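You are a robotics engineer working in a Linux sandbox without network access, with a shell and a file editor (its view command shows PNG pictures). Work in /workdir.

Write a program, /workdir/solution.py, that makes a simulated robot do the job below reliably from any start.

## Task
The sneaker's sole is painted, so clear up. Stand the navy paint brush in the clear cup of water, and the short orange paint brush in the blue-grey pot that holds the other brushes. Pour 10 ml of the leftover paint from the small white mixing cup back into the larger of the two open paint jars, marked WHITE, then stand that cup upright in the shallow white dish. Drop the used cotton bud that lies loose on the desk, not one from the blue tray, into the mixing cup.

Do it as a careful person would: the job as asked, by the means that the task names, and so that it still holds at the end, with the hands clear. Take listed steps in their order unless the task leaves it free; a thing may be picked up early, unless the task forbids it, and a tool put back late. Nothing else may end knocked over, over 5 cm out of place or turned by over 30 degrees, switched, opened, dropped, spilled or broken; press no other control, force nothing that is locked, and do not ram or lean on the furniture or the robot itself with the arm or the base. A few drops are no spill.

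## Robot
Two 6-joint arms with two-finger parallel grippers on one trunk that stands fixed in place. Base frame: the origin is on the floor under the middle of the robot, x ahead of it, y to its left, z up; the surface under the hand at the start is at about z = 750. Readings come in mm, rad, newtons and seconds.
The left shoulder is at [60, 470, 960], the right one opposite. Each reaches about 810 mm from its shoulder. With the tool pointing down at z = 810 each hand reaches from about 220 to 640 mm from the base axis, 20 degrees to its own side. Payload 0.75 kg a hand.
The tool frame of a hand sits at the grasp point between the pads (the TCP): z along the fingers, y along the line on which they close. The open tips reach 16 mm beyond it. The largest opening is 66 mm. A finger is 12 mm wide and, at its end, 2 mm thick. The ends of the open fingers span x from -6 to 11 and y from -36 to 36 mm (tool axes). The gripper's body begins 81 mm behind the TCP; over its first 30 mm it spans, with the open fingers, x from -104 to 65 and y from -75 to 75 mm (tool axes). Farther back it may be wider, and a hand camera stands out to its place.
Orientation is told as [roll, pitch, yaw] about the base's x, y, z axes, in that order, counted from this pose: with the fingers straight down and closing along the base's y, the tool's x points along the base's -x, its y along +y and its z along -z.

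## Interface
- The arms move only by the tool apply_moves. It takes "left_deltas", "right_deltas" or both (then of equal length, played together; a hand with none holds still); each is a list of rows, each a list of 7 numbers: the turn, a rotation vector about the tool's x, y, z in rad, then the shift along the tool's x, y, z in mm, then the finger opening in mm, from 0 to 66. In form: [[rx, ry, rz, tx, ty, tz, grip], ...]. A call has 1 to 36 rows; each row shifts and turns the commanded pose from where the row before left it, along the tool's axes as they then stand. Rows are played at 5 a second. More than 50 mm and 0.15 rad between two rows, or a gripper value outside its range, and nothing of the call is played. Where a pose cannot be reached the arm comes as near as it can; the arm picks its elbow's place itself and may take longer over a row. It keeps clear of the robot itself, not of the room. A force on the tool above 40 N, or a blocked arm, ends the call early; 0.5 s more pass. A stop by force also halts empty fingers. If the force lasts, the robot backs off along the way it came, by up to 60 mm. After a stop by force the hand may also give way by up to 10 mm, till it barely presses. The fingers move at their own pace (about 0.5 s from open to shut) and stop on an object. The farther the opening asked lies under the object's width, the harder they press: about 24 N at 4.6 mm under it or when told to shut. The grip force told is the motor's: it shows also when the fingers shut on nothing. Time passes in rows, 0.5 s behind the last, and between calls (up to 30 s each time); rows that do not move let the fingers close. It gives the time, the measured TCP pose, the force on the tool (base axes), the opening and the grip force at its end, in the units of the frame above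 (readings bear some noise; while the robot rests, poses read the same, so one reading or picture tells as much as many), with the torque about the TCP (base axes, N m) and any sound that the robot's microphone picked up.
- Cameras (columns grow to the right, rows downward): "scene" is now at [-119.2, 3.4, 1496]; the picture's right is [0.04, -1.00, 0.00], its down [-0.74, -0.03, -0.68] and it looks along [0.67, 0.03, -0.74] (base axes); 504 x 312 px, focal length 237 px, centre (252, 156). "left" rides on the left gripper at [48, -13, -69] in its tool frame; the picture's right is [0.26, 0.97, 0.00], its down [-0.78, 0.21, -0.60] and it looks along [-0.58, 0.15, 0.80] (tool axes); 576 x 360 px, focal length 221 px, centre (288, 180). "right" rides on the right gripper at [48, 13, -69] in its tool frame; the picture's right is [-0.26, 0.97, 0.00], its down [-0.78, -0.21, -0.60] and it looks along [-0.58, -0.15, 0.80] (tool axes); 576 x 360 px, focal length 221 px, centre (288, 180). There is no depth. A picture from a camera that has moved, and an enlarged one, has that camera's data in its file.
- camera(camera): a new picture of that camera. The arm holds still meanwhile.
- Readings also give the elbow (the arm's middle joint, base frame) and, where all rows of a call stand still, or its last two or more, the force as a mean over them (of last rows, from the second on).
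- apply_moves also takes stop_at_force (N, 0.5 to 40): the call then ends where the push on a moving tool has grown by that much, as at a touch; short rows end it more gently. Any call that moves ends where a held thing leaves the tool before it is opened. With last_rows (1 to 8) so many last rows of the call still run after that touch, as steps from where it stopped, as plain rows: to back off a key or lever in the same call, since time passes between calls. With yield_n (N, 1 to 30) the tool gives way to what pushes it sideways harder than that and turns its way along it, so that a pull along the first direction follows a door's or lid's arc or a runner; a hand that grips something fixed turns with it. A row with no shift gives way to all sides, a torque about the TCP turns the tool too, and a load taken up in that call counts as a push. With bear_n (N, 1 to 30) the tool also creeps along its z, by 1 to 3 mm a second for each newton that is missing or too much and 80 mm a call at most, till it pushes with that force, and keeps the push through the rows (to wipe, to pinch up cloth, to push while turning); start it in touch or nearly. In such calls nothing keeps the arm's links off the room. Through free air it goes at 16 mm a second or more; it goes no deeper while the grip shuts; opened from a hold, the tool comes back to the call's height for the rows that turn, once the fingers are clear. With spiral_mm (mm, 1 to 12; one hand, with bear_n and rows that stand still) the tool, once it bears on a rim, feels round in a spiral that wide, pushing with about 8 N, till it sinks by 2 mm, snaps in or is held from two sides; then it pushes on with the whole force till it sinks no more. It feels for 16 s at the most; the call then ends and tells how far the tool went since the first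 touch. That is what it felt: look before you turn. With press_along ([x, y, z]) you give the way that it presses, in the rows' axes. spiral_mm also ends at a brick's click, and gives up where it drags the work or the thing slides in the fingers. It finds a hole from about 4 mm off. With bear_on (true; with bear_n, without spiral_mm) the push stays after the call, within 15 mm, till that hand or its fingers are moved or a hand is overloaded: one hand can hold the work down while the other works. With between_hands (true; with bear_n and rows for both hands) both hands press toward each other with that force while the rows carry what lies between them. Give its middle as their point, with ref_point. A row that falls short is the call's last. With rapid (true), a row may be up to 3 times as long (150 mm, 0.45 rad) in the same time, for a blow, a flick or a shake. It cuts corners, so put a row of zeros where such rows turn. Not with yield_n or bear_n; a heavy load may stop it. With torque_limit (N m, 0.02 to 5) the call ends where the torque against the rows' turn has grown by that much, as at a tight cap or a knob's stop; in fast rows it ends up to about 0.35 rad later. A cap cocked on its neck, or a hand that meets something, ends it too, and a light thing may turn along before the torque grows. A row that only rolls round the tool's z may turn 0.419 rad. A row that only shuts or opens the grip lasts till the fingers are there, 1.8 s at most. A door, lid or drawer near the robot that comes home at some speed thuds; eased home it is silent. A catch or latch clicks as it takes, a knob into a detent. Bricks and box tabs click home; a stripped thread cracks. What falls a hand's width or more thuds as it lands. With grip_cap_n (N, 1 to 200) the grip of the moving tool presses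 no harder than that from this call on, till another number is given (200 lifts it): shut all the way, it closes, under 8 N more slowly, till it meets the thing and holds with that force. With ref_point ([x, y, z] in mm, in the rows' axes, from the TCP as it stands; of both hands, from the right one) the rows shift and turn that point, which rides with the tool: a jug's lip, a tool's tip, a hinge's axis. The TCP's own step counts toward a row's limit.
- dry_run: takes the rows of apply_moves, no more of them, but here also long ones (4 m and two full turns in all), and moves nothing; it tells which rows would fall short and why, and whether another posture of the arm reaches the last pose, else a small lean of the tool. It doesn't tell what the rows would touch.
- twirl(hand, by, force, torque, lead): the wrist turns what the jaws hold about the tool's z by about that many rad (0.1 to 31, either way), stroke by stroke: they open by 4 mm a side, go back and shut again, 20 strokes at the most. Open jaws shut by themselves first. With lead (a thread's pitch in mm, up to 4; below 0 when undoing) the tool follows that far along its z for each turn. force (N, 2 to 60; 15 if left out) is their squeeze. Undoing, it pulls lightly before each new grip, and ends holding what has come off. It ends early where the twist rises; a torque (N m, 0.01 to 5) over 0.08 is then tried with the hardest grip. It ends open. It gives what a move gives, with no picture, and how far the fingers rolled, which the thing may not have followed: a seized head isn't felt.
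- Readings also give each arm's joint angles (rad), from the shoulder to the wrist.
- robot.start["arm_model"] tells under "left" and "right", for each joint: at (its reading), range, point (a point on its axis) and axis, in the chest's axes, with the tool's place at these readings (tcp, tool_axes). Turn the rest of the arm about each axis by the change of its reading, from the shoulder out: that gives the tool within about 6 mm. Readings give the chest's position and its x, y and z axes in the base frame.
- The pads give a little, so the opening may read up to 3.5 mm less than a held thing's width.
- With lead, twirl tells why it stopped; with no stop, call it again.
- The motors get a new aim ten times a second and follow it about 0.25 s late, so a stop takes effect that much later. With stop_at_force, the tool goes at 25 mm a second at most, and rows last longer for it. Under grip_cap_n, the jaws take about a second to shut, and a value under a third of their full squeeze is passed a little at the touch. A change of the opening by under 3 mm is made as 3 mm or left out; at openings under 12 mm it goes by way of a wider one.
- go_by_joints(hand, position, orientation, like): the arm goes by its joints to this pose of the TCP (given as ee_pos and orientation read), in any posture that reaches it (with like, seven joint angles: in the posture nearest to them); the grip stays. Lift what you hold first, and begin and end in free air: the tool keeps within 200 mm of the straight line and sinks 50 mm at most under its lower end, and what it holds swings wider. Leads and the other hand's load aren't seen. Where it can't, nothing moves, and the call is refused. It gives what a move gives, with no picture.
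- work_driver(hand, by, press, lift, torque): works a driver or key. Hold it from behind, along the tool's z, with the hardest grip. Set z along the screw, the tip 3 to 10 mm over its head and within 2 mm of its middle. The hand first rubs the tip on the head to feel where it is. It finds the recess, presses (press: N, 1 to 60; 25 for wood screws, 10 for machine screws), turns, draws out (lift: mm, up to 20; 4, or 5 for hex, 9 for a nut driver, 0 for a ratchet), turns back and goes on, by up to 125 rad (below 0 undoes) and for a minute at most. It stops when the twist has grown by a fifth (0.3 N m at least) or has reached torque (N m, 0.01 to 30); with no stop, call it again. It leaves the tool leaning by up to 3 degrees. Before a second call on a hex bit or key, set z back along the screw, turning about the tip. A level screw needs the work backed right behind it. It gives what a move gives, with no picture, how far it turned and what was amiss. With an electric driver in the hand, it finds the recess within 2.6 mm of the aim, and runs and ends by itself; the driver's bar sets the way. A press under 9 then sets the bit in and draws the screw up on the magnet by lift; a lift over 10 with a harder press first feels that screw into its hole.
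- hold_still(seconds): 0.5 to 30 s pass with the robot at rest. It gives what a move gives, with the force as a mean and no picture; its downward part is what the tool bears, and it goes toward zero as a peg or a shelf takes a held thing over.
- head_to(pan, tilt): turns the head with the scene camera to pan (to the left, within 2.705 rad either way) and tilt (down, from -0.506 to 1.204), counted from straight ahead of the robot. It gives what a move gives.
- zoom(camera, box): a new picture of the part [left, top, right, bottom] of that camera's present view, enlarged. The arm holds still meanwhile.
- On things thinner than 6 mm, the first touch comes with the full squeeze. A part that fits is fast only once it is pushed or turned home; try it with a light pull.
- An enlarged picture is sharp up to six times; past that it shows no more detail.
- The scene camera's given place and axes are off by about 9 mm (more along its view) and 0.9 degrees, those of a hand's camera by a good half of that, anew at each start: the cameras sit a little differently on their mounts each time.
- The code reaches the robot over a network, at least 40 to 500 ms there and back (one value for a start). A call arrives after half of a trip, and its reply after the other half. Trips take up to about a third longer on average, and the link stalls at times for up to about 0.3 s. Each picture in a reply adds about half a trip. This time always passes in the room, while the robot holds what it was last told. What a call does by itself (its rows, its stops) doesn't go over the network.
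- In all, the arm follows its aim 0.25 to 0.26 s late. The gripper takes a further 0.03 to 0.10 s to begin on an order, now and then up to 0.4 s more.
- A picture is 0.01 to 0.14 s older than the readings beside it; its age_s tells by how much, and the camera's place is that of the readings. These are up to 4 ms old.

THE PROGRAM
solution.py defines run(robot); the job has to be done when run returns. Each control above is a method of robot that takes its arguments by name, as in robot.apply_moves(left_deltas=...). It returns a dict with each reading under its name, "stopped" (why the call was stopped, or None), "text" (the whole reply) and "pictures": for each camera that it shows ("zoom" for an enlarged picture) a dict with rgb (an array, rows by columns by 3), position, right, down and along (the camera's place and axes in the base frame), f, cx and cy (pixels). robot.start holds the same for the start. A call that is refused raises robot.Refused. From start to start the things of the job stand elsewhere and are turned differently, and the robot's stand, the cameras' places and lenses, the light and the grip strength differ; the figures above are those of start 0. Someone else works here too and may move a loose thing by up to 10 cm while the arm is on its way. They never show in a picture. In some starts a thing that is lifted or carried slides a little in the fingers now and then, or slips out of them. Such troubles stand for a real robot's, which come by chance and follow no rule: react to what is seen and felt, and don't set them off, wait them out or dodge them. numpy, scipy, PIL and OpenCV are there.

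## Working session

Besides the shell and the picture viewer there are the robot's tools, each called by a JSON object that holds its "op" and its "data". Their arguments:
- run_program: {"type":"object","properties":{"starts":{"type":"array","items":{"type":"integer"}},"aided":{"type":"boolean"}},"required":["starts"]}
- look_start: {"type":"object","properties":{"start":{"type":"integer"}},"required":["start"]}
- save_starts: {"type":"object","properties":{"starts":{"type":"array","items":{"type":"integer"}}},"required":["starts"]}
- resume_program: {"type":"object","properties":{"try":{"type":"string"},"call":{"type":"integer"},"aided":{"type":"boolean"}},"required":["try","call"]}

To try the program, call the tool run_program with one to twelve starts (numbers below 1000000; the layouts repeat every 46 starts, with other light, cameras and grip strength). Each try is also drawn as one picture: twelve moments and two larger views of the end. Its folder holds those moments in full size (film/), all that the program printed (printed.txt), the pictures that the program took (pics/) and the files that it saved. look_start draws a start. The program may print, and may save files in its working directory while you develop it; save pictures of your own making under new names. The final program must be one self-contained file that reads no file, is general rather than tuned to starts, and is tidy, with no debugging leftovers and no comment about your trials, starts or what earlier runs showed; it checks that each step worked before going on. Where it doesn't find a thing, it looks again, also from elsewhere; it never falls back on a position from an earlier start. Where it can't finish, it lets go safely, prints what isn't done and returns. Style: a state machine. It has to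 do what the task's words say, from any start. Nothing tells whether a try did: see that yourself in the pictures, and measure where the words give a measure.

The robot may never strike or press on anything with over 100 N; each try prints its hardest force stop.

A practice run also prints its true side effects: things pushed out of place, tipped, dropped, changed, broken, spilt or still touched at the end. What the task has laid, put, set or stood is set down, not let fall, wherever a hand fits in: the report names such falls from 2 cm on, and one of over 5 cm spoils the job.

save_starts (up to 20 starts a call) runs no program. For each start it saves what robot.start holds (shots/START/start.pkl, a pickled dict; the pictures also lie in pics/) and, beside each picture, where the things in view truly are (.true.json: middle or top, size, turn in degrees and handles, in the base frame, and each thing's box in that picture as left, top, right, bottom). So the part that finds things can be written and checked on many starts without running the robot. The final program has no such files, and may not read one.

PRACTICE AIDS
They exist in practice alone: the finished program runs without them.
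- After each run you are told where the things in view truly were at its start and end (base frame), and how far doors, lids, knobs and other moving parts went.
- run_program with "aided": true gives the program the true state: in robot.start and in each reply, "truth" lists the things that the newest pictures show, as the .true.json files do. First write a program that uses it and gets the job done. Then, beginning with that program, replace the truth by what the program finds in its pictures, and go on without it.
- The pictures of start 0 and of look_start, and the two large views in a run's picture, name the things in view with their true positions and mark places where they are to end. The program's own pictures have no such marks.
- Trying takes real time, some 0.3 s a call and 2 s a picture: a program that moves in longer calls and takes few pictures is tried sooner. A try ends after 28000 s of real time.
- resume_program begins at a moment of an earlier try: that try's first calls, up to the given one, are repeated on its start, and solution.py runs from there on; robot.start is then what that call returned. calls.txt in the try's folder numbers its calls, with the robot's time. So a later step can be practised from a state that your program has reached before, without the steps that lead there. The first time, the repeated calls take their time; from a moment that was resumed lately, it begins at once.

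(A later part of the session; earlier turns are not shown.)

{"op": "run_program", "data": {"starts": [288,289,290,291,292,293,294,295,296,297,298,299]}}

```text
start 288: the program ran to its end; ended at 592 s after 324 calls; force stops 0; side effects: none; picture: runs/055_start288/film.png
truly, at the start (base frame, mm): navy paint brush middle [342.0, -373.0, 753.0], turned 115.0 degrees; rinsing cup middle [480.0, -115.0, 793.0], turned 89.0 degrees; short orange paint brush middle [343.0, -69.0, 753.0], turned -120.0 degrees; brush pot middle [505.0, -325.0, 800.0], turned 180.0 degrees; mixing cup middle [238.0, -61.0, 773.0], turned -91.0 degrees; white paint jar middle [317.0, 63.0, 771.0], turned 133.0 degrees; white paint dish middle [238.0, 220.0, 764.0], turned -171.0 degrees; yellow jar cap middle [484.0, 246.0, 789.0], turned -90.0 degrees; yellow paint jar middle [484.0, 246.0, 771.0], turned -90.0 degrees; folded cleaning cloth middle [555.0, 110.0, 753.0], its own corners [[617.0, 180.0, 751.0], [610.0, 180.0, 753.0], [611.0, 176.0, 754.0], [615.0, 173.0, 756.0]], 27% lying open; red jar cap middle [547.0, 266.0, 789.0], turned -90.0 degrees; yellow paint brush middle [484.0, -319.0, 837.0], turned -178.0 degrees; black jar cap middle [486.0, 322.0, 789.0], turned -90.0 degrees; red paint jar middle [547.0, 266.0, 771.0], turned -90.0 degrees; black paint jar middle [486.0, 322.0, 771.0], turned -90.0 degrees; green jar cap middle [610.0, 278.0, 789.0], turned -90.0 degrees
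truly, at the end (base frame, mm): navy paint brush middle [448.0, -122.0, 844.0], turned 15.0 degrees; rinsing cup middle [480.0, -115.0, 793.0], turned 89.0 degrees; short orange paint brush middle [521.0, -324.0, 821.0], turned -49.0 degrees; brush pot middle [505.0, -325.0, 800.0], turned 180.0 degrees; mixing cup middle [238.0, 220.0, 780.0], turned -92.0 degrees; white paint jar middle [317.0, 63.0, 771.0], turned 133.0 degrees; white paint dish middle [238.0, 220.0, 764.0], turned -171.0 degrees; cotton bud middle [253.0, 212.0, 797.0], turned 154.0 degrees; black jar cap middle [486.0, 322.0, 789.0], turned -90.0 degrees; sponge middle [520.0, 530.0, 766.0]; small spray bottle middle [530.0, 670.0, 862.0], turned -150.0 degrees; black paint jar middle [486.0, 322.0, 771.0], turned -90.0 degrees; yellow jar cap middle [484.0, 246.0, 789.0], turned -90.0 degrees; wax dauber middle [492.0, -242.0, 785.0], turned 180.0 degrees; yellow paint jar middle [484.0, 246.0, 771.0], turned -90.0 degrees; red jar cap middle [547.0, 266.0, 789.0], turned -90.0 degrees
truly, parts that move: middle desk drawer slides from 0 (shut) to 220 (open) mm: 0 at the start, 0 to 0 on the way, 0 at the end; right desk drawer slides from 0 (shut) to 220 (open) mm: 0 at the start, 0 to 0 on the way, 0 at the end; small spray bottle trigger turns from 0 (shut) to 20 (open) degrees: -0 at the start, -0 to -0 on the way, -0 at the end
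by its level the jar has got 10.7 ml

start 289: the program ran to its end; ended at 617 s after 363 calls; force stops 0; side effects: none; picture: runs/055_start289/film.png
truly, at the start (base frame, mm): navy paint brush middle [357.0, -349.0, 753.0], turned -59.0 degrees; rinsing cup middle [479.0, -150.0, 793.0], turned -145.0 degrees; short orange paint brush middle [260.0, -174.0, 753.0], turned -95.0 degrees; brush pot middle [505.0, -325.0, 800.0], turned 180.0 degrees; mixing cup middle [264.0, -35.0, 773.0], turned 91.0 degrees; white paint jar middle [368.0, 114.0, 771.0], turned 13.0 degrees; white paint dish middle [290.0, 115.0, 764.0], turned -97.0 degrees; yellow jar cap middle [484.0, 246.0, 789.0], turned -90.0 degrees; folded cleaning cloth middle [555.0, 110.0, 753.0], its own corners [[617.0, 180.0, 751.0], [610.0, 180.0, 753.0], [611.0, 176.0, 754.0], [615.0, 173.0, 756.0]], 27% lying open; red paint brush middle [484.0, -332.0, 838.0], turned 179.0 degrees; yellow paint jar middle [484.0, 246.0, 771.0], turned -90.0 degrees; yellow paint brush middle [484.0, -319.0, 837.0], turned -178.0 degrees; red jar cap middle [547.0, 266.0, 789.0], turned -90.0 degrees; wax dauber middle [492.0, -242.0, 785.0], turned 180.0 degrees; black jar cap middle [486.0, 322.0, 789.0], turned -90.0 degrees; red paint jar middle [547.0, 266.0, 771.0], turned -90.0 degrees
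truly, at the end (base frame, mm): navy paint brush middle [452.0, -168.0, 845.0], turned 40.0 degrees; rinsing cup middle [479.0, -150.0, 793.0], turned -145.0 degrees; brush pot middle [505.0, -325.0, 800.0], turned 180.0 degrees; mixing cup middle [292.0, 118.0, 780.0], turned 96.0 degrees; white paint jar middle [368.0, 114.0, 771.0], turned 13.0 degrees; white paint dish middle [290.0, 115.0, 764.0], turned -97.0 degrees; cotton bud middle [286.0, 136.0, 800.0], turned -78.0 degrees; black jar cap middle [486.0, 322.0, 789.0], turned -90.0 degrees; sponge middle [520.0, 530.0, 766.0]; small spray bottle middle [530.0, 670.0, 862.0], turned -150.0 degrees; black paint jar middle [486.0, 322.0, 771.0], turned -90.0 degrees; yellow jar cap middle [484.0, 246.0, 789.0], turned -90.0 degrees; wax dauber middle [492.0, -242.0, 785.0], turned 180.0 degrees; yellow paint jar middle [484.0, 246.0, 771.0], turned -90.0 degrees; red jar cap middle [547.0, 266.0, 789.0], turned -90.0 degrees; right desk drawer middle [309.0, -535.0, 633.0], slid to 0.0 (shut 0.0, open 220.0)
truly, parts that move: middle desk drawer slides from 0 (shut) to 220 (open) mm: 0 at the start, 0 to 0 on the way, 0 at the end; right desk drawer slides from 0 (shut) to 220 (open) mm: 0 at the start, 0 to 0 on the way, 0 at the end
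by its level the jar has got 11.4 ml

start 290: the program ran to its end; ended at 560 s after 324 calls; force stops 0; side effects: none; picture: runs/055_start290/film.png
truly, at the start (base frame, mm): navy paint brush middle [248.0, -185.0, 753.0], turned -60.0 degrees; rinsing cup middle [455.0, -64.0, 793.0], turned 40.0 degrees; short orange paint brush middle [322.0, -8.0, 753.0], turned -81.0 degrees; brush pot middle [505.0, -225.0, 800.0], turned 180.0 degrees; mixing cup middle [419.0, 71.0, 773.0], turned 90.0 degrees; white paint jar middle [382.0, 160.0, 771.0], turned -102.0 degrees; white paint dish middle [402.0, 409.0, 764.0], turned -2.0 degrees; cotton bud middle [535.0, 26.0, 752.0], turned 74.0 degrees; yellow paint brush middle [484.0, -219.0, 837.0], turned -178.0 degrees; yellow jar cap middle [484.0, 346.0, 789.0], turned -90.0 degrees; wax dauber middle [492.0, -142.0, 785.0], turned 180.0 degrees; yellow paint jar middle [484.0, 346.0, 771.0], turned -90.0 degrees; folded cleaning cloth middle [555.0, 210.0, 753.0], its own corners [[617.0, 280.0, 751.0], [610.0, 280.0, 753.0], [611.0, 276.0, 754.0], [615.0, 273.0, 756.0]], 27% lying open; red jar cap middle [547.0, 366.0, 789.0], turned -90.0 degrees; black jar cap middle [486.0, 422.0, 789.0], turned -90.0 degrees; red paint jar middle [547.0, 366.0, 771.0], turned -90.0 degrees
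truly, at the end (base frame, mm): rinsing cup middle [455.0, -64.0, 793.0], turned 40.0 degrees; short orange paint brush middle [521.0, -224.0, 822.0], turned 56.0 degrees; brush pot middle [505.0, -225.0, 800.0], turned 180.0 degrees; mixing cup middle [402.0, 408.0, 780.0], turned 131.0 degrees; white paint jar middle [382.0, 160.0, 771.0], turned -102.0 degrees; white paint dish middle [402.0, 409.0, 764.0], turned -2.0 degrees; cotton bud middle [409.0, 394.0, 796.0], turned -63.0 degrees; black jar cap middle [486.0, 422.0, 789.0], turned -90.0 degrees; yellow jar cap middle [484.0, 346.0, 789.0], turned -90.0 degrees; black paint jar middle [486.0, 422.0, 771.0], turned -90.0 degrees; yellow paint jar middle [484.0, 346.0, 771.0], turned -90.0 degrees; kitchen scale tare button middle [504.0, -605.0, 769.0], slid to -0.0 (shut 0.0, open 2.0); red jar cap middle [547.0, 366.0, 789.0], turned -90.0 degrees; red paint jar middle [547.0, 366.0, 771.0], turned -90.0 degrees; sponge middle [520.0, 630.0, 766.0]; green jar cap middle [610.0, 378.0, 789.0], turned -90.0 degrees
truly, parts that move: kitchen scale tare button slides from 0 (shut) to 2 (open) mm: -0 at the start, -0 to -0 on the way, -0 at the end
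by its level the jar has got 10.2 ml

start 291: the program ran to its end; ended at 536 s after 305 calls; force stops 0; side effects: none; picture: runs/055_start291/film.png
truly, at the start (base frame, mm): navy paint brush middle [279.0, -247.0, 753.0], turned -103.0 degrees; rinsing cup middle [477.0, -164.0, 793.0], turned 135.0 degrees; short orange paint brush middle [289.0, -81.0, 753.0], turned 167.0 degrees; brush pot middle [505.0, -325.0, 800.0], turned 180.0 degrees; mixing cup middle [286.0, 12.0, 773.0], turned -147.0 degrees; white paint jar middle [446.0, 118.0, 771.0], turned 13.0 degrees; white paint dish middle [243.0, 166.0, 764.0], turned 86.0 degrees; cotton bud middle [565.0, 26.0, 752.0], turned 13.0 degrees; yellow paint brush middle [484.0, -319.0, 837.0], turned -178.0 degrees; wax dauber middle [492.0, -242.0, 785.0], turned -180.0 degrees; yellow jar cap middle [484.0, 246.0, 789.0], turned -90.0 degrees; yellow paint jar middle [484.0, 246.0, 771.0], turned -90.0 degrees; folded cleaning cloth middle [555.0, 110.0, 753.0], its own corners [[617.0, 180.0, 751.0], [610.0, 181.0, 753.0], [611.0, 177.0, 754.0], [615.0, 173.0, 756.0]], 27% lying open
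truly, at the end (base frame, mm): navy paint brush middle [509.0, -157.0, 844.0], turned -164.0 degrees; rinsing cup middle [477.0, -164.0, 793.0], turned 135.0 degrees; short orange paint brush middle [521.0, -322.0, 822.0], turned -43.0 degrees; brush pot middle [505.0, -325.0, 800.0], turned 180.0 degrees; mixing cup middle [244.0, 168.0, 780.0], turned 3.0 degrees; white paint jar middle [446.0, 118.0, 771.0], turned 13.0 degrees; white paint dish middle [243.0, 166.0, 764.0], turned 86.0 degrees; cotton bud middle [237.0, 186.0, 800.0], turned -75.0 degrees; black jar cap middle [486.0, 322.0, 789.0], turned -90.0 degrees; sponge middle [520.0, 530.0, 766.0]; small spray bottle middle [530.0, 670.0, 862.0], turned -150.0 degrees; black paint jar middle [486.0, 322.0, 771.0], turned -90.0 degrees; yellow jar cap middle [484.0, 246.0, 789.0], turned -90.0 degrees; wax dauber middle [492.0, -242.0, 785.0], turned -180.0 degrees; yellow paint jar middle [484.0, 246.0, 771.0], turned -90.0 degrees; red jar cap middle [547.0, 266.0, 789.0], turned -90.0 degrees
truly, parts that move: small spray bottle trigger turns from 0 (shut) to 20 (open) degrees: -0 at the start, -0 to -0 on the way, -0 at the end; middle desk drawer slides from 0 (shut) to 220 (open) mm: 0 at the start, 0 to 0 on the way, 0 at the end; right desk drawer slides from 0 (shut) to 220 (open) mm: 0 at the start, 0 to 0 on the way, 0 at the end
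by its level the jar has got 9.8 ml

start 292: the program ran to its end; ended at 575 s after 365 calls; force stops 0; side effects: none; picture: runs/055_start292/film.png
truly, at the start (base frame, mm): navy paint brush middle [268.0, -363.0, 753.0], turned -36.0 degrees; rinsing cup middle [496.0, -113.0, 793.0], turned 180.0 degrees; short orange paint brush middle [314.0, -138.0, 753.0], turned 85.0 degrees; brush pot middle [505.0, -275.0, 800.0], turned 180.0 degrees; mixing cup middle [443.0, -29.0, 773.0], turned -166.0 degrees; white paint jar middle [391.0, 118.0, 771.0], turned -130.0 degrees; white paint dish middle [275.0, 369.0, 764.0], turned -128.0 degrees; cotton bud middle [467.0, 50.0, 752.0], turned -148.0 degrees; red paint brush middle [485.0, -282.0, 838.0], turned 179.0 degrees; yellow paint brush middle [484.0, -269.0, 837.0], turned -178.0 degrees; wax dauber middle [492.0, -192.0, 785.0], turned 180.0 degrees; open wax tin middle [590.0, -245.0, 760.0], turned 180.0 degrees; brown sneaker middle [629.0, -385.0, 801.0], turned -176.0 degrees; yellow jar cap middle [484.0, 296.0, 789.0], turned -90.0 degrees; folded cleaning cloth middle [555.0, 160.0, 753.0], its own corners [[617.0, 230.0, 751.0], [610.0, 230.0, 753.0], [611.0, 226.0, 754.0], [615.0, 223.0, 756.0]], 27% lying open; yellow paint jar middle [484.0, 296.0, 771.0], turned -90.0 degrees
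truly, at the end (base frame, mm): navy paint brush middle [526.0, -103.0, 842.0], turned -164.0 degrees; rinsing cup middle [496.0, -113.0, 793.0], turned 180.0 degrees; short orange paint brush middle [521.0, -273.0, 822.0], turned 61.0 degrees; brush pot middle [505.0, -275.0, 800.0], turned 180.0 degrees; mixing cup middle [276.0, 370.0, 780.0], turned 135.0 degrees; white paint jar middle [391.0, 118.0, 771.0], turned -130.0 degrees; white paint dish middle [275.0, 369.0, 764.0], turned -128.0 degrees; cotton bud middle [272.0, 378.0, 792.0], turned 122.0 degrees; black jar cap middle [486.0, 372.0, 789.0], turned -90.0 degrees; black paint jar middle [486.0, 372.0, 771.0], turned -90.0 degrees; yellow jar cap middle [484.0, 296.0, 789.0], turned -90.0 degrees; sponge middle [520.0, 580.0, 766.0]; yellow paint jar middle [484.0, 296.0, 771.0], turned -90.0 degrees; red jar cap middle [547.0, 316.0, 789.0], turned -90.0 degrees; small spray bottle middle [530.0, 720.0, 862.0], turned -150.0 degrees; kitchen scale tare button middle [504.0, -655.0, 769.0], slid to -0.0 (shut 0.0, open 2.0)
truly, parts that move: kitchen scale tare button slides from 0 (shut) to 2 (open) mm: -0 at the start, -0 to -0 on the way, -0 at the end; left desk drawer slides from 0 (shut) to 220 (open) mm: 0 at the start, 0 to 0 on the way, 0 at the end
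trouble: the navy brush does not show where it was expected
by its level the jar has got 10.8 ml

start 293: the program ran to its end; ended at 440 s after 299 calls; force stops 0; side effects: none; picture: runs/055_start293/film.png
truly, at the start (base frame, mm): navy paint brush middle [258.0, -220.0, 753.0], turned 93.0 degrees; rinsing cup middle [497.0, 6.0, 793.0], turned -78.0 degrees; short orange paint brush middle [369.0, -42.0, 753.0], turned -156.0 degrees; brush pot middle [505.0, -225.0, 800.0], turned 180.0 degrees; mixing cup middle [371.0, 89.0, 773.0], turned -83.0 degrees; white paint jar middle [445.0, 173.0, 771.0], turned 53.0 degrees; white paint dish middle [373.0, 328.0, 764.0], turned 97.0 degrees; cotton bud middle [499.0, 78.0, 752.0], turned 10.0 degrees; red paint brush middle [485.0, -232.0, 838.0], turned 179.0 degrees; yellow paint brush middle [484.0, -219.0, 837.0], turned -178.0 degrees; wax dauber middle [492.0, -142.0, 785.0], turned -180.0 degrees; yellow jar cap middle [484.0, 346.0, 789.0], turned -90.0 degrees; folded cleaning cloth middle [555.0, 210.0, 753.0], its own corners [[617.0, 280.0, 751.0], [610.0, 281.0, 753.0], [611.0, 277.0, 754.0], [615.0, 273.0, 756.0]], 27% lying open; yellow paint jar middle [484.0, 346.0, 771.0], turned -90.0 degrees; open wax tin middle [590.0, -195.0, 760.0], turned 180.0 degrees; red jar cap middle [547.0, 366.0, 789.0], turned -90.0 degrees
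truly, at the end (base frame, mm): navy paint brush middle [529.0, 1.0, 842.0], turned 170.0 degrees; rinsing cup middle [498.0, 6.0, 793.0], turned -79.0 degrees; short orange paint brush middle [522.0, -222.0, 822.0], turned 65.0 degrees; brush pot middle [505.0, -225.0, 800.0], turned 180.0 degrees; mixing cup middle [374.0, 330.0, 780.0], turned 169.0 degrees; white paint jar middle [445.0, 173.0, 771.0], turned 53.0 degrees; white paint dish middle [373.0, 328.0, 764.0], turned 97.0 degrees; cotton bud middle [370.0, 315.0, 796.0], turned 90.0 degrees; black jar cap middle [486.0, 422.0, 789.0], turned -90.0 degrees; yellow jar cap middle [484.0, 346.0, 789.0], turned -90.0 degrees; black paint jar middle [486.0, 422.0, 771.0], turned -90.0 degrees; yellow paint jar middle [484.0, 346.0, 771.0], turned -90.0 degrees; red jar cap middle [547.0, 366.0, 789.0], turned -90.0 degrees; kitchen scale tare button middle [504.0, -605.0, 769.0], slid to -0.0 (shut 0.0, open 2.0); red paint jar middle [547.0, 366.0, 771.0], turned -90.0 degrees; sponge middle [520.0, 630.0, 766.0]
truly, parts that move: kitchen scale tare button slides from 0 (shut) to 2 (open) mm: -0 at the start, -0 to -0 on the way, -0 at the end
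by its level the jar has got 9.8 ml

start 294: the program ran to its end; ended at 567 s after 332 calls; force stops 0; side effects: none; picture: runs/055_start294/film.png
truly, at the start (base frame, mm): navy paint brush middle [328.0, -138.0, 753.0], turned -120.0 degrees; rinsing cup middle [539.0, -103.0, 793.0], turned -97.0 degrees; short orange paint brush middle [462.0, 8.0, 753.0], turned 90.0 degrees; brush pot middle [555.0, -275.0, 800.0], turned 180.0 degrees; mixing cup middle [289.0, 124.0, 773.0], turned 52.0 degrees; white paint jar middle [496.0, 201.0, 771.0], turned 145.0 degrees; white paint dish middle [281.0, 301.0, 764.0], turned -87.0 degrees; red paint brush middle [535.0, -282.0, 838.0], turned 179.0 degrees; yellow jar cap middle [534.0, 296.0, 789.0], turned -90.0 degrees; yellow paint brush middle [534.0, -269.0, 837.0], turned -178.0 degrees; yellow paint jar middle [534.0, 296.0, 771.0], turned -90.0 degrees; black jar cap middle [536.0, 372.0, 789.0], turned -90.0 degrees; wax dauber middle [542.0, -192.0, 785.0], turned 180.0 degrees; red jar cap middle [597.0, 316.0, 789.0], turned -90.0 degrees; black paint jar middle [536.0, 372.0, 771.0], turned -90.0 degrees; red paint jar middle [597.0, 316.0, 771.0], turned -90.0 degrees
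truly, at the end (base frame, mm): navy paint brush middle [571.0, -98.0, 844.0], turned -169.0 degrees; rinsing cup middle [539.0, -103.0, 793.0], turned -97.0 degrees; short orange paint brush middle [572.0, -272.0, 822.0], turned 69.0 degrees; brush pot middle [555.0, -275.0, 800.0], turned 180.0 degrees; mixing cup middle [280.0, 302.0, 780.0], turned 95.0 degrees; white paint jar middle [496.0, 201.0, 771.0], turned 145.0 degrees; white paint dish middle [281.0, 301.0, 764.0], turned -87.0 degrees; cotton bud middle [271.0, 290.0, 796.0], turned -121.0 degrees; black jar cap middle [536.0, 372.0, 789.0], turned -90.0 degrees; black paint jar middle [536.0, 372.0, 771.0], turned -90.0 degrees; yellow jar cap middle [534.0, 296.0, 789.0], turned -90.0 degrees; yellow paint jar middle [534.0, 296.0, 771.0], turned -90.0 degrees; sponge middle [570.0, 580.0, 766.0]; kitchen scale tare button middle [554.0, -655.0, 769.0], slid to -0.0 (shut 0.0, open 2.0); right desk drawer middle [359.0, -485.0, 633.0], slid to 0.0 (shut 0.0, open 220.0); red jar cap middle [597.0, 316.0, 789.0], turned -90.0 degrees
truly, parts that move: right desk drawer slides from 0 (shut) to 220 (open) mm: 0 at the start, 0 to 0 on the way, 0 at the end; kitchen scale tare button slides from 0 (shut) to 2 (open) mm: -0 at the start, -0 to -0 on the way, -0 at the end; middle desk drawer slides from 0 (shut) to 220 (open) mm: 0 at the start, 0 to 0 on the way, 0 at the end; left desk drawer slides from 0 (shut) to 220 (open) mm: 0 at the start, 0 to 0 on the way, 0 at the end
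by its level the jar has got 10.5 ml

start 295: the program ran to its end; ended at 492 s after 310 calls; force stops 0; side effects: none; picture: runs/055_start295/film.png
truly, at the start (base frame, mm): navy paint brush middle [301.0, -312.0, 753.0], turned -180.0 degrees; rinsing cup middle [475.0, -1.0, 793.0], turned 89.0 degrees; short orange paint brush middle [343.0, -180.0, 753.0], turned -144.0 degrees; brush pot middle [505.0, -225.0, 800.0], turned 180.0 degrees; mixing cup middle [408.0, 130.0, 773.0], turned -74.0 degrees; white paint jar middle [357.0, 311.0, 771.0], turned 160.0 degrees; white paint dish middle [335.0, 425.0, 764.0], turned 31.0 degrees; red paint brush middle [485.0, -232.0, 838.0], turned 179.0 degrees; yellow paint brush middle [484.0, -219.0, 837.0], turned -178.0 degrees; yellow jar cap middle [484.0, 346.0, 789.0], turned -90.0 degrees; wax dauber middle [492.0, -142.0, 785.0], turned 180.0 degrees; yellow paint jar middle [484.0, 346.0, 771.0], turned -90.0 degrees; folded cleaning cloth middle [555.0, 210.0, 753.0], its own corners [[617.0, 280.0, 751.0], [610.0, 280.0, 753.0], [611.0, 276.0, 754.0], [615.0, 273.0, 756.0]], 27% lying open; red jar cap middle [547.0, 366.0, 789.0], turned -90.0 degrees; black jar cap middle [486.0, 422.0, 789.0], turned -90.0 degrees; red paint jar middle [547.0, 366.0, 771.0], turned -90.0 degrees
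truly, at the end (base frame, mm): rinsing cup middle [475.0, -1.0, 793.0], turned 89.0 degrees; brush pot middle [505.0, -225.0, 800.0], turned 180.0 degrees; mixing cup middle [333.0, 424.0, 780.0], turned -26.0 degrees; white paint jar middle [357.0, 311.0, 771.0], turned 160.0 degrees; white paint dish middle [335.0, 425.0, 764.0], turned 31.0 degrees; cotton bud middle [337.0, 417.0, 792.0], turned -59.0 degrees; black jar cap middle [486.0, 422.0, 789.0], turned -90.0 degrees; yellow jar cap middle [484.0, 346.0, 789.0], turned -90.0 degrees; black paint jar middle [486.0, 422.0, 771.0], turned -90.0 degrees; yellow paint jar middle [484.0, 346.0, 771.0], turned -90.0 degrees; kitchen scale tare button middle [504.0, -605.0, 769.0], slid to -0.0 (shut 0.0, open 2.0); red jar cap middle [547.0, 366.0, 789.0], turned -90.0 degrees; red paint jar middle [547.0, 366.0, 771.0], turned -90.0 degrees; sponge middle [520.0, 630.0, 766.0]; kitchen scale middle [590.0, -550.0, 759.0], turned -90.0 degrees; green jar cap middle [610.0, 378.0, 789.0], turned -90.0 degrees
truly, parts that move: kitchen scale tare button slides from 0 (shut) to 2 (open) mm: -0 at the start, -0 to -0 on the way, -0 at the end; left desk drawer slides from 0 (shut) to 220 (open) mm: 0 at the start, 0 to 0 on the way, 0 at the end
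by its level the jar has got 9.6 ml

start 296: the program ran to its end; ended at 562 s after 340 calls; force stops 0; side effects: none; picture: runs/055_start296/film.png
truly, at the start (base frame, mm): navy paint brush middle [418.0, -284.0, 753.0], turned 75.0 degrees; rinsing cup middle [535.0, 58.0, 793.0], turned 143.0 degrees; short orange paint brush middle [408.0, -95.0, 753.0], turned 60.0 degrees; brush pot middle [555.0, -175.0, 800.0], turned 180.0 degrees; mixing cup middle [401.0, 32.0, 773.0], turned 145.0 degrees; white paint jar middle [447.0, 319.0, 771.0], turned 6.0 degrees; white paint dish middle [298.0, 341.0, 764.0], turned -158.0 degrees; cotton bud middle [555.0, 151.0, 752.0], turned -8.0 degrees; red paint brush middle [535.0, -182.0, 838.0], turned 179.0 degrees; yellow paint brush middle [534.0, -169.0, 837.0], turned -178.0 degrees; wax dauber middle [542.0, -92.0, 785.0], turned -180.0 degrees; yellow jar cap middle [534.0, 396.0, 789.0], turned -90.0 degrees; yellow paint jar middle [534.0, 396.0, 771.0], turned -90.0 degrees; folded cleaning cloth middle [605.0, 260.0, 753.0], its own corners [[667.0, 330.0, 751.0], [660.0, 331.0, 753.0], [661.0, 327.0, 754.0], [665.0, 323.0, 756.0]], 27% lying open; red jar cap middle [597.0, 416.0, 789.0], turned -90.0 degrees; middle desk drawer middle [359.0, 175.0, 633.0], slid to 0.0 (shut 0.0, open 220.0)
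truly, at the end (base frame, mm): navy paint brush middle [538.0, 26.0, 843.0], turned 102.0 degrees; rinsing cup middle [535.0, 58.0, 793.0], turned 143.0 degrees; brush pot middle [555.0, -175.0, 800.0], turned 180.0 degrees; mixing cup middle [298.0, 342.0, 780.0], turned -152.0 degrees; white paint jar middle [447.0, 319.0, 771.0], turned 6.0 degrees; white paint dish middle [298.0, 341.0, 764.0], turned -158.0 degrees; cotton bud middle [283.0, 354.0, 800.0], turned -45.0 degrees; black jar cap middle [536.0, 472.0, 789.0], turned -90.0 degrees; yellow jar cap middle [534.0, 396.0, 789.0], turned -90.0 degrees; black paint jar middle [536.0, 472.0, 771.0], turned -90.0 degrees; yellow paint jar middle [534.0, 396.0, 771.0], turned -90.0 degrees; kitchen scale tare button middle [554.0, -555.0, 769.0], slid to -0.0 (shut 0.0, open 2.0); red jar cap middle [597.0, 416.0, 789.0], turned -90.0 degrees; red paint jar middle [597.0, 416.0, 771.0], turned -90.0 degrees; right desk drawer middle [359.0, -385.0, 633.0], slid to 0.0 (shut 0.0, open 220.0); sponge middle [570.0, 680.0, 766.0]
truly, parts that move: middle desk drawer slides from 0 (shut) to 220 (open) mm: 0 at the start, 0 to 0 on the way, 0 at the end; kitchen scale tare button slides from 0 (shut) to 2 (open) mm: -0 at the start, -0 to -0 on the way, -0 at the end; right desk drawer slides from 0 (shut) to 220 (open) mm: 0 at the start, 0 to 0 on the way, 0 at the end
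trouble: the right arm was stopped: stopped in row 9 (right hand): the held thing left the tool; the commanded pose is now the measured one
trouble: the navy brush is not in the hand
trouble: the navy brush does not show where it was expected
by its level the jar has got 9.7 ml

start 297: the program ran to its end; ended at 469 s after 327 calls; force stops 0; side effects: none; picture: runs/055_start297/film.png
truly, at the start (base frame, mm): navy paint brush middle [378.0, -335.0, 753.0], turned -74.0 degrees; rinsing cup middle [480.0, -129.0, 793.0], turned -27.0 degrees; short orange paint brush middle [284.0, -196.0, 753.0], turned 74.0 degrees; brush pot middle [505.0, -325.0, 800.0], turned 180.0 degrees; mixing cup middle [246.0, 8.0, 773.0], turned -79.0 degrees; white paint jar middle [419.0, 138.0, 771.0], turned 24.0 degrees; white paint dish middle [282.0, 196.0, 764.0], turned -70.0 degrees; cotton bud middle [555.0, 7.0, 752.0], turned 162.0 degrees; yellow paint brush middle [484.0, -319.0, 837.0], turned -178.0 degrees; yellow jar cap middle [484.0, 246.0, 789.0], turned -90.0 degrees; wax dauber middle [492.0, -242.0, 785.0], turned -180.0 degrees; yellow paint jar middle [484.0, 246.0, 771.0], turned -90.0 degrees; folded cleaning cloth middle [555.0, 110.0, 753.0], its own corners [[617.0, 180.0, 751.0], [610.0, 181.0, 753.0], [611.0, 177.0, 754.0], [615.0, 173.0, 756.0]], 27% lying open; red jar cap middle [547.0, 266.0, 789.0], turned -90.0 degrees; black jar cap middle [486.0, 322.0, 789.0], turned -90.0 degrees; red paint jar middle [547.0, 266.0, 771.0], turned -90.0 degrees
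truly, at the end (base frame, mm): navy paint brush middle [449.0, -121.0, 844.0], turned -17.0 degrees; rinsing cup middle [480.0, -129.0, 793.0], turned -27.0 degrees; short orange paint brush middle [521.0, -326.0, 821.0], turned 50.0 degrees; brush pot middle [505.0, -325.0, 800.0], turned 180.0 degrees; mixing cup middle [282.0, 196.0, 780.0], turned -77.0 degrees; white paint jar middle [419.0, 138.0, 771.0], turned 24.0 degrees; white paint dish middle [281.0, 196.0, 764.0], turned -70.0 degrees; cotton bud middle [273.0, 211.0, 797.0], turned 120.0 degrees; black jar cap middle [486.0, 322.0, 789.0], turned -90.0 degrees; sponge middle [520.0, 530.0, 766.0]; black paint jar middle [486.0, 322.0, 771.0], turned -90.0 degrees; small spray bottle middle [530.0, 670.0, 862.0], turned -150.0 degrees; yellow jar cap middle [484.0, 246.0, 789.0], turned -90.0 degrees; wax dauber middle [492.0, -242.0, 785.0], turned -180.0 degrees; yellow paint jar middle [484.0, 246.0, 771.0], turned -90.0 degrees; red jar cap middle [547.0, 266.0, 789.0], turned -90.0 degrees
truly, parts that move: middle desk drawer slides from 0 (shut) to 220 (open) mm: 0 at the start, 0 to 0 on the way, 0 at the end; small spray bottle trigger turns from 0 (shut) to 20 (open) degrees: -0 at the start, -0 to -0 on the way, -0 at the end; right desk drawer slides from 0 (shut) to 220 (open) mm: 0 at the start, 0 to 0 on the way, 0 at the end
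by its level the jar has got 10.8 ml

start 298: the program ran to its end; ended at 473 s after 325 calls; force stops 0; side effects: none; picture: runs/055_start298/film.png
truly, at the start (base frame, mm): navy paint brush middle [301.0, -348.0, 753.0], turned -20.0 degrees; rinsing cup middle [484.0, -113.0, 793.0], turned -58.0 degrees; short orange paint brush middle [293.0, -191.0, 753.0], turned 96.0 degrees; brush pot middle [505.0, -325.0, 800.0], turned 180.0 degrees; mixing cup middle [250.0, -50.0, 773.0], turned 30.0 degrees; white paint jar middle [313.0, 77.0, 771.0], turned 95.0 degrees; white paint dish middle [352.0, 327.0, 764.0], turned -101.0 degrees; cotton bud middle [523.0, 2.0, 752.0], turned 28.0 degrees; yellow jar cap middle [484.0, 246.0, 789.0], turned -90.0 degrees; yellow paint jar middle [484.0, 246.0, 771.0], turned -90.0 degrees; folded cleaning cloth middle [555.0, 110.0, 753.0], its own corners [[617.0, 180.0, 751.0], [610.0, 181.0, 753.0], [611.0, 177.0, 754.0], [615.0, 173.0, 756.0]], 27% lying open; red jar cap middle [547.0, 266.0, 789.0], turned -90.0 degrees; black jar cap middle [486.0, 322.0, 789.0], turned -90.0 degrees; red paint brush middle [485.0, -332.0, 838.0], turned 179.0 degrees; yellow paint brush middle [484.0, -319.0, 837.0], turned -178.0 degrees; red paint jar middle [547.0, 266.0, 771.0], turned -90.0 degrees
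truly, at the end (base frame, mm): navy paint brush middle [508.0, -133.0, 842.0], turned 137.0 degrees; rinsing cup middle [484.0, -113.0, 793.0], turned -58.0 degrees; short orange paint brush middle [520.0, -318.0, 821.0], turned 78.0 degrees; brush pot middle [505.0, -325.0, 800.0], turned 180.0 degrees; mixing cup middle [351.0, 326.0, 780.0], turned 64.0 degrees; white paint jar middle [313.0, 77.0, 771.0], turned 95.0 degrees; white paint dish middle [352.0, 327.0, 764.0], turned -101.0 degrees; cotton bud middle [356.0, 311.0, 796.0], turned -75.0 degrees; black jar cap middle [486.0, 322.0, 789.0], turned -90.0 degrees; sponge middle [520.0, 530.0, 766.0]; small spray bottle middle [530.0, 670.0, 862.0], turned -150.0 degrees; black paint jar middle [486.0, 322.0, 771.0], turned -90.0 degrees; yellow jar cap middle [484.0, 246.0, 789.0], turned -90.0 degrees; yellow paint jar middle [484.0, 246.0, 771.0], turned -90.0 degrees; wax dauber middle [492.0, -242.0, 785.0], turned -180.0 degrees; red jar cap middle [547.0, 266.0, 789.0], turned -90.0 degrees
truly, parts that move: middle desk drawer slides from 0 (shut) to 220 (open) mm: 0 at the start, 0 to 0 on the way, 0 at the end; right desk drawer slides from 0 (shut) to 220 (open) mm: 0 at the start, 0 to 0 on the way, 0 at the end; small spray bottle trigger turns from 0 (shut) to 20 (open) degrees: -0 at the start, -0 to -0 on the way, -0 at the end; left desk drawer slides from 0 (shut) to 220 (open) mm: 0 at the start, 0 to 0 on the way, 0 at the end
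by its level the jar has got 10.2 ml

start 299: the program ran to its end; ended at 557 s after 365 calls; force stops 0; side effects: none; picture: runs/055_start299/film.png
truly, at the start (base frame, mm): navy paint brush middle [246.0, -268.0, 753.0], turned -64.0 degrees; rinsing cup middle [444.0, -60.0, 793.0], turned 43.0 degrees; short orange paint brush middle [265.0, -115.0, 753.0], turned -18.0 degrees; brush pot middle [455.0, -275.0, 800.0], turned 180.0 degrees; mixing cup middle [314.0, 67.0, 773.0], turned -79.0 degrees; white paint jar middle [396.0, 52.0, 771.0], turned -38.0 degrees; white paint dish middle [299.0, 273.0, 764.0], turned 65.0 degrees; red paint brush middle [435.0, -282.0, 838.0], turned 179.0 degrees; yellow paint brush middle [434.0, -269.0, 837.0], turned -178.0 degrees; wax dauber middle [442.0, -192.0, 785.0], turned 180.0 degrees; yellow jar cap middle [434.0, 296.0, 789.0], turned -90.0 degrees; yellow paint jar middle [434.0, 296.0, 771.0], turned -90.0 degrees; folded cleaning cloth middle [505.0, 160.0, 753.0], its own corners [[567.0, 230.0, 751.0], [560.0, 230.0, 753.0], [561.0, 226.0, 754.0], [565.0, 223.0, 756.0]], 27% lying open; open wax tin middle [540.0, -245.0, 760.0], turned 180.0 degrees; red jar cap middle [497.0, 316.0, 789.0], turned -90.0 degrees; black jar cap middle [436.0, 372.0, 789.0], turned -90.0 degrees
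truly, at the end (base frame, mm): rinsing cup middle [444.0, -60.0, 793.0], turned 43.0 degrees; short orange paint brush middle [471.0, -275.0, 821.0], turned 53.0 degrees; brush pot middle [455.0, -275.0, 800.0], turned 180.0 degrees; mixing cup middle [326.0, 355.0, 780.0], turned -174.0 degrees; white paint jar middle [396.0, 52.0, 771.0], turned -38.0 degrees; white paint dish middle [329.0, 356.0, 764.0], turned 65.0 degrees; cotton bud middle [315.0, 367.0, 796.0], turned 135.0 degrees; red paint brush middle [434.0, -280.0, 837.0], turned 178.0 degrees; black jar cap middle [436.0, 372.0, 789.0], turned -90.0 degrees; yellow paint brush middle [434.0, -269.0, 837.0], turned -178.0 degrees; black paint jar middle [436.0, 372.0, 771.0], turned -90.0 degrees; yellow jar cap middle [434.0, 296.0, 789.0], turned -90.0 degrees; sponge middle [470.0, 580.0, 766.0]; yellow paint jar middle [434.0, 296.0, 771.0], turned -90.0 degrees; red jar cap middle [497.0, 316.0, 789.0], turned -90.0 degrees; kitchen scale tare button middle [454.0, -655.0, 769.0], slid to -0.0 (shut 0.0, open 2.0)
truly, parts that move: kitchen scale tare button slides from 0 (shut) to 2 (open) mm: -0 at the start, -0 to -0 on the way, -0 at the end
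by its level the jar has got 10.2 ml
```

```bash
cd /workdir && ./py tmp/sheet2.py 055_start288 055_start289 055_start290 055_start291 055_start292 055_start293 && cp tmp/a.png tmp/a1.png && ./py tmp/sheet2.py 055_start294 055_start295 055_start296 055_start297 055_start298 055_start299 && cp tmp/a.png tmp/a2.png
```

```text
(no output)
```

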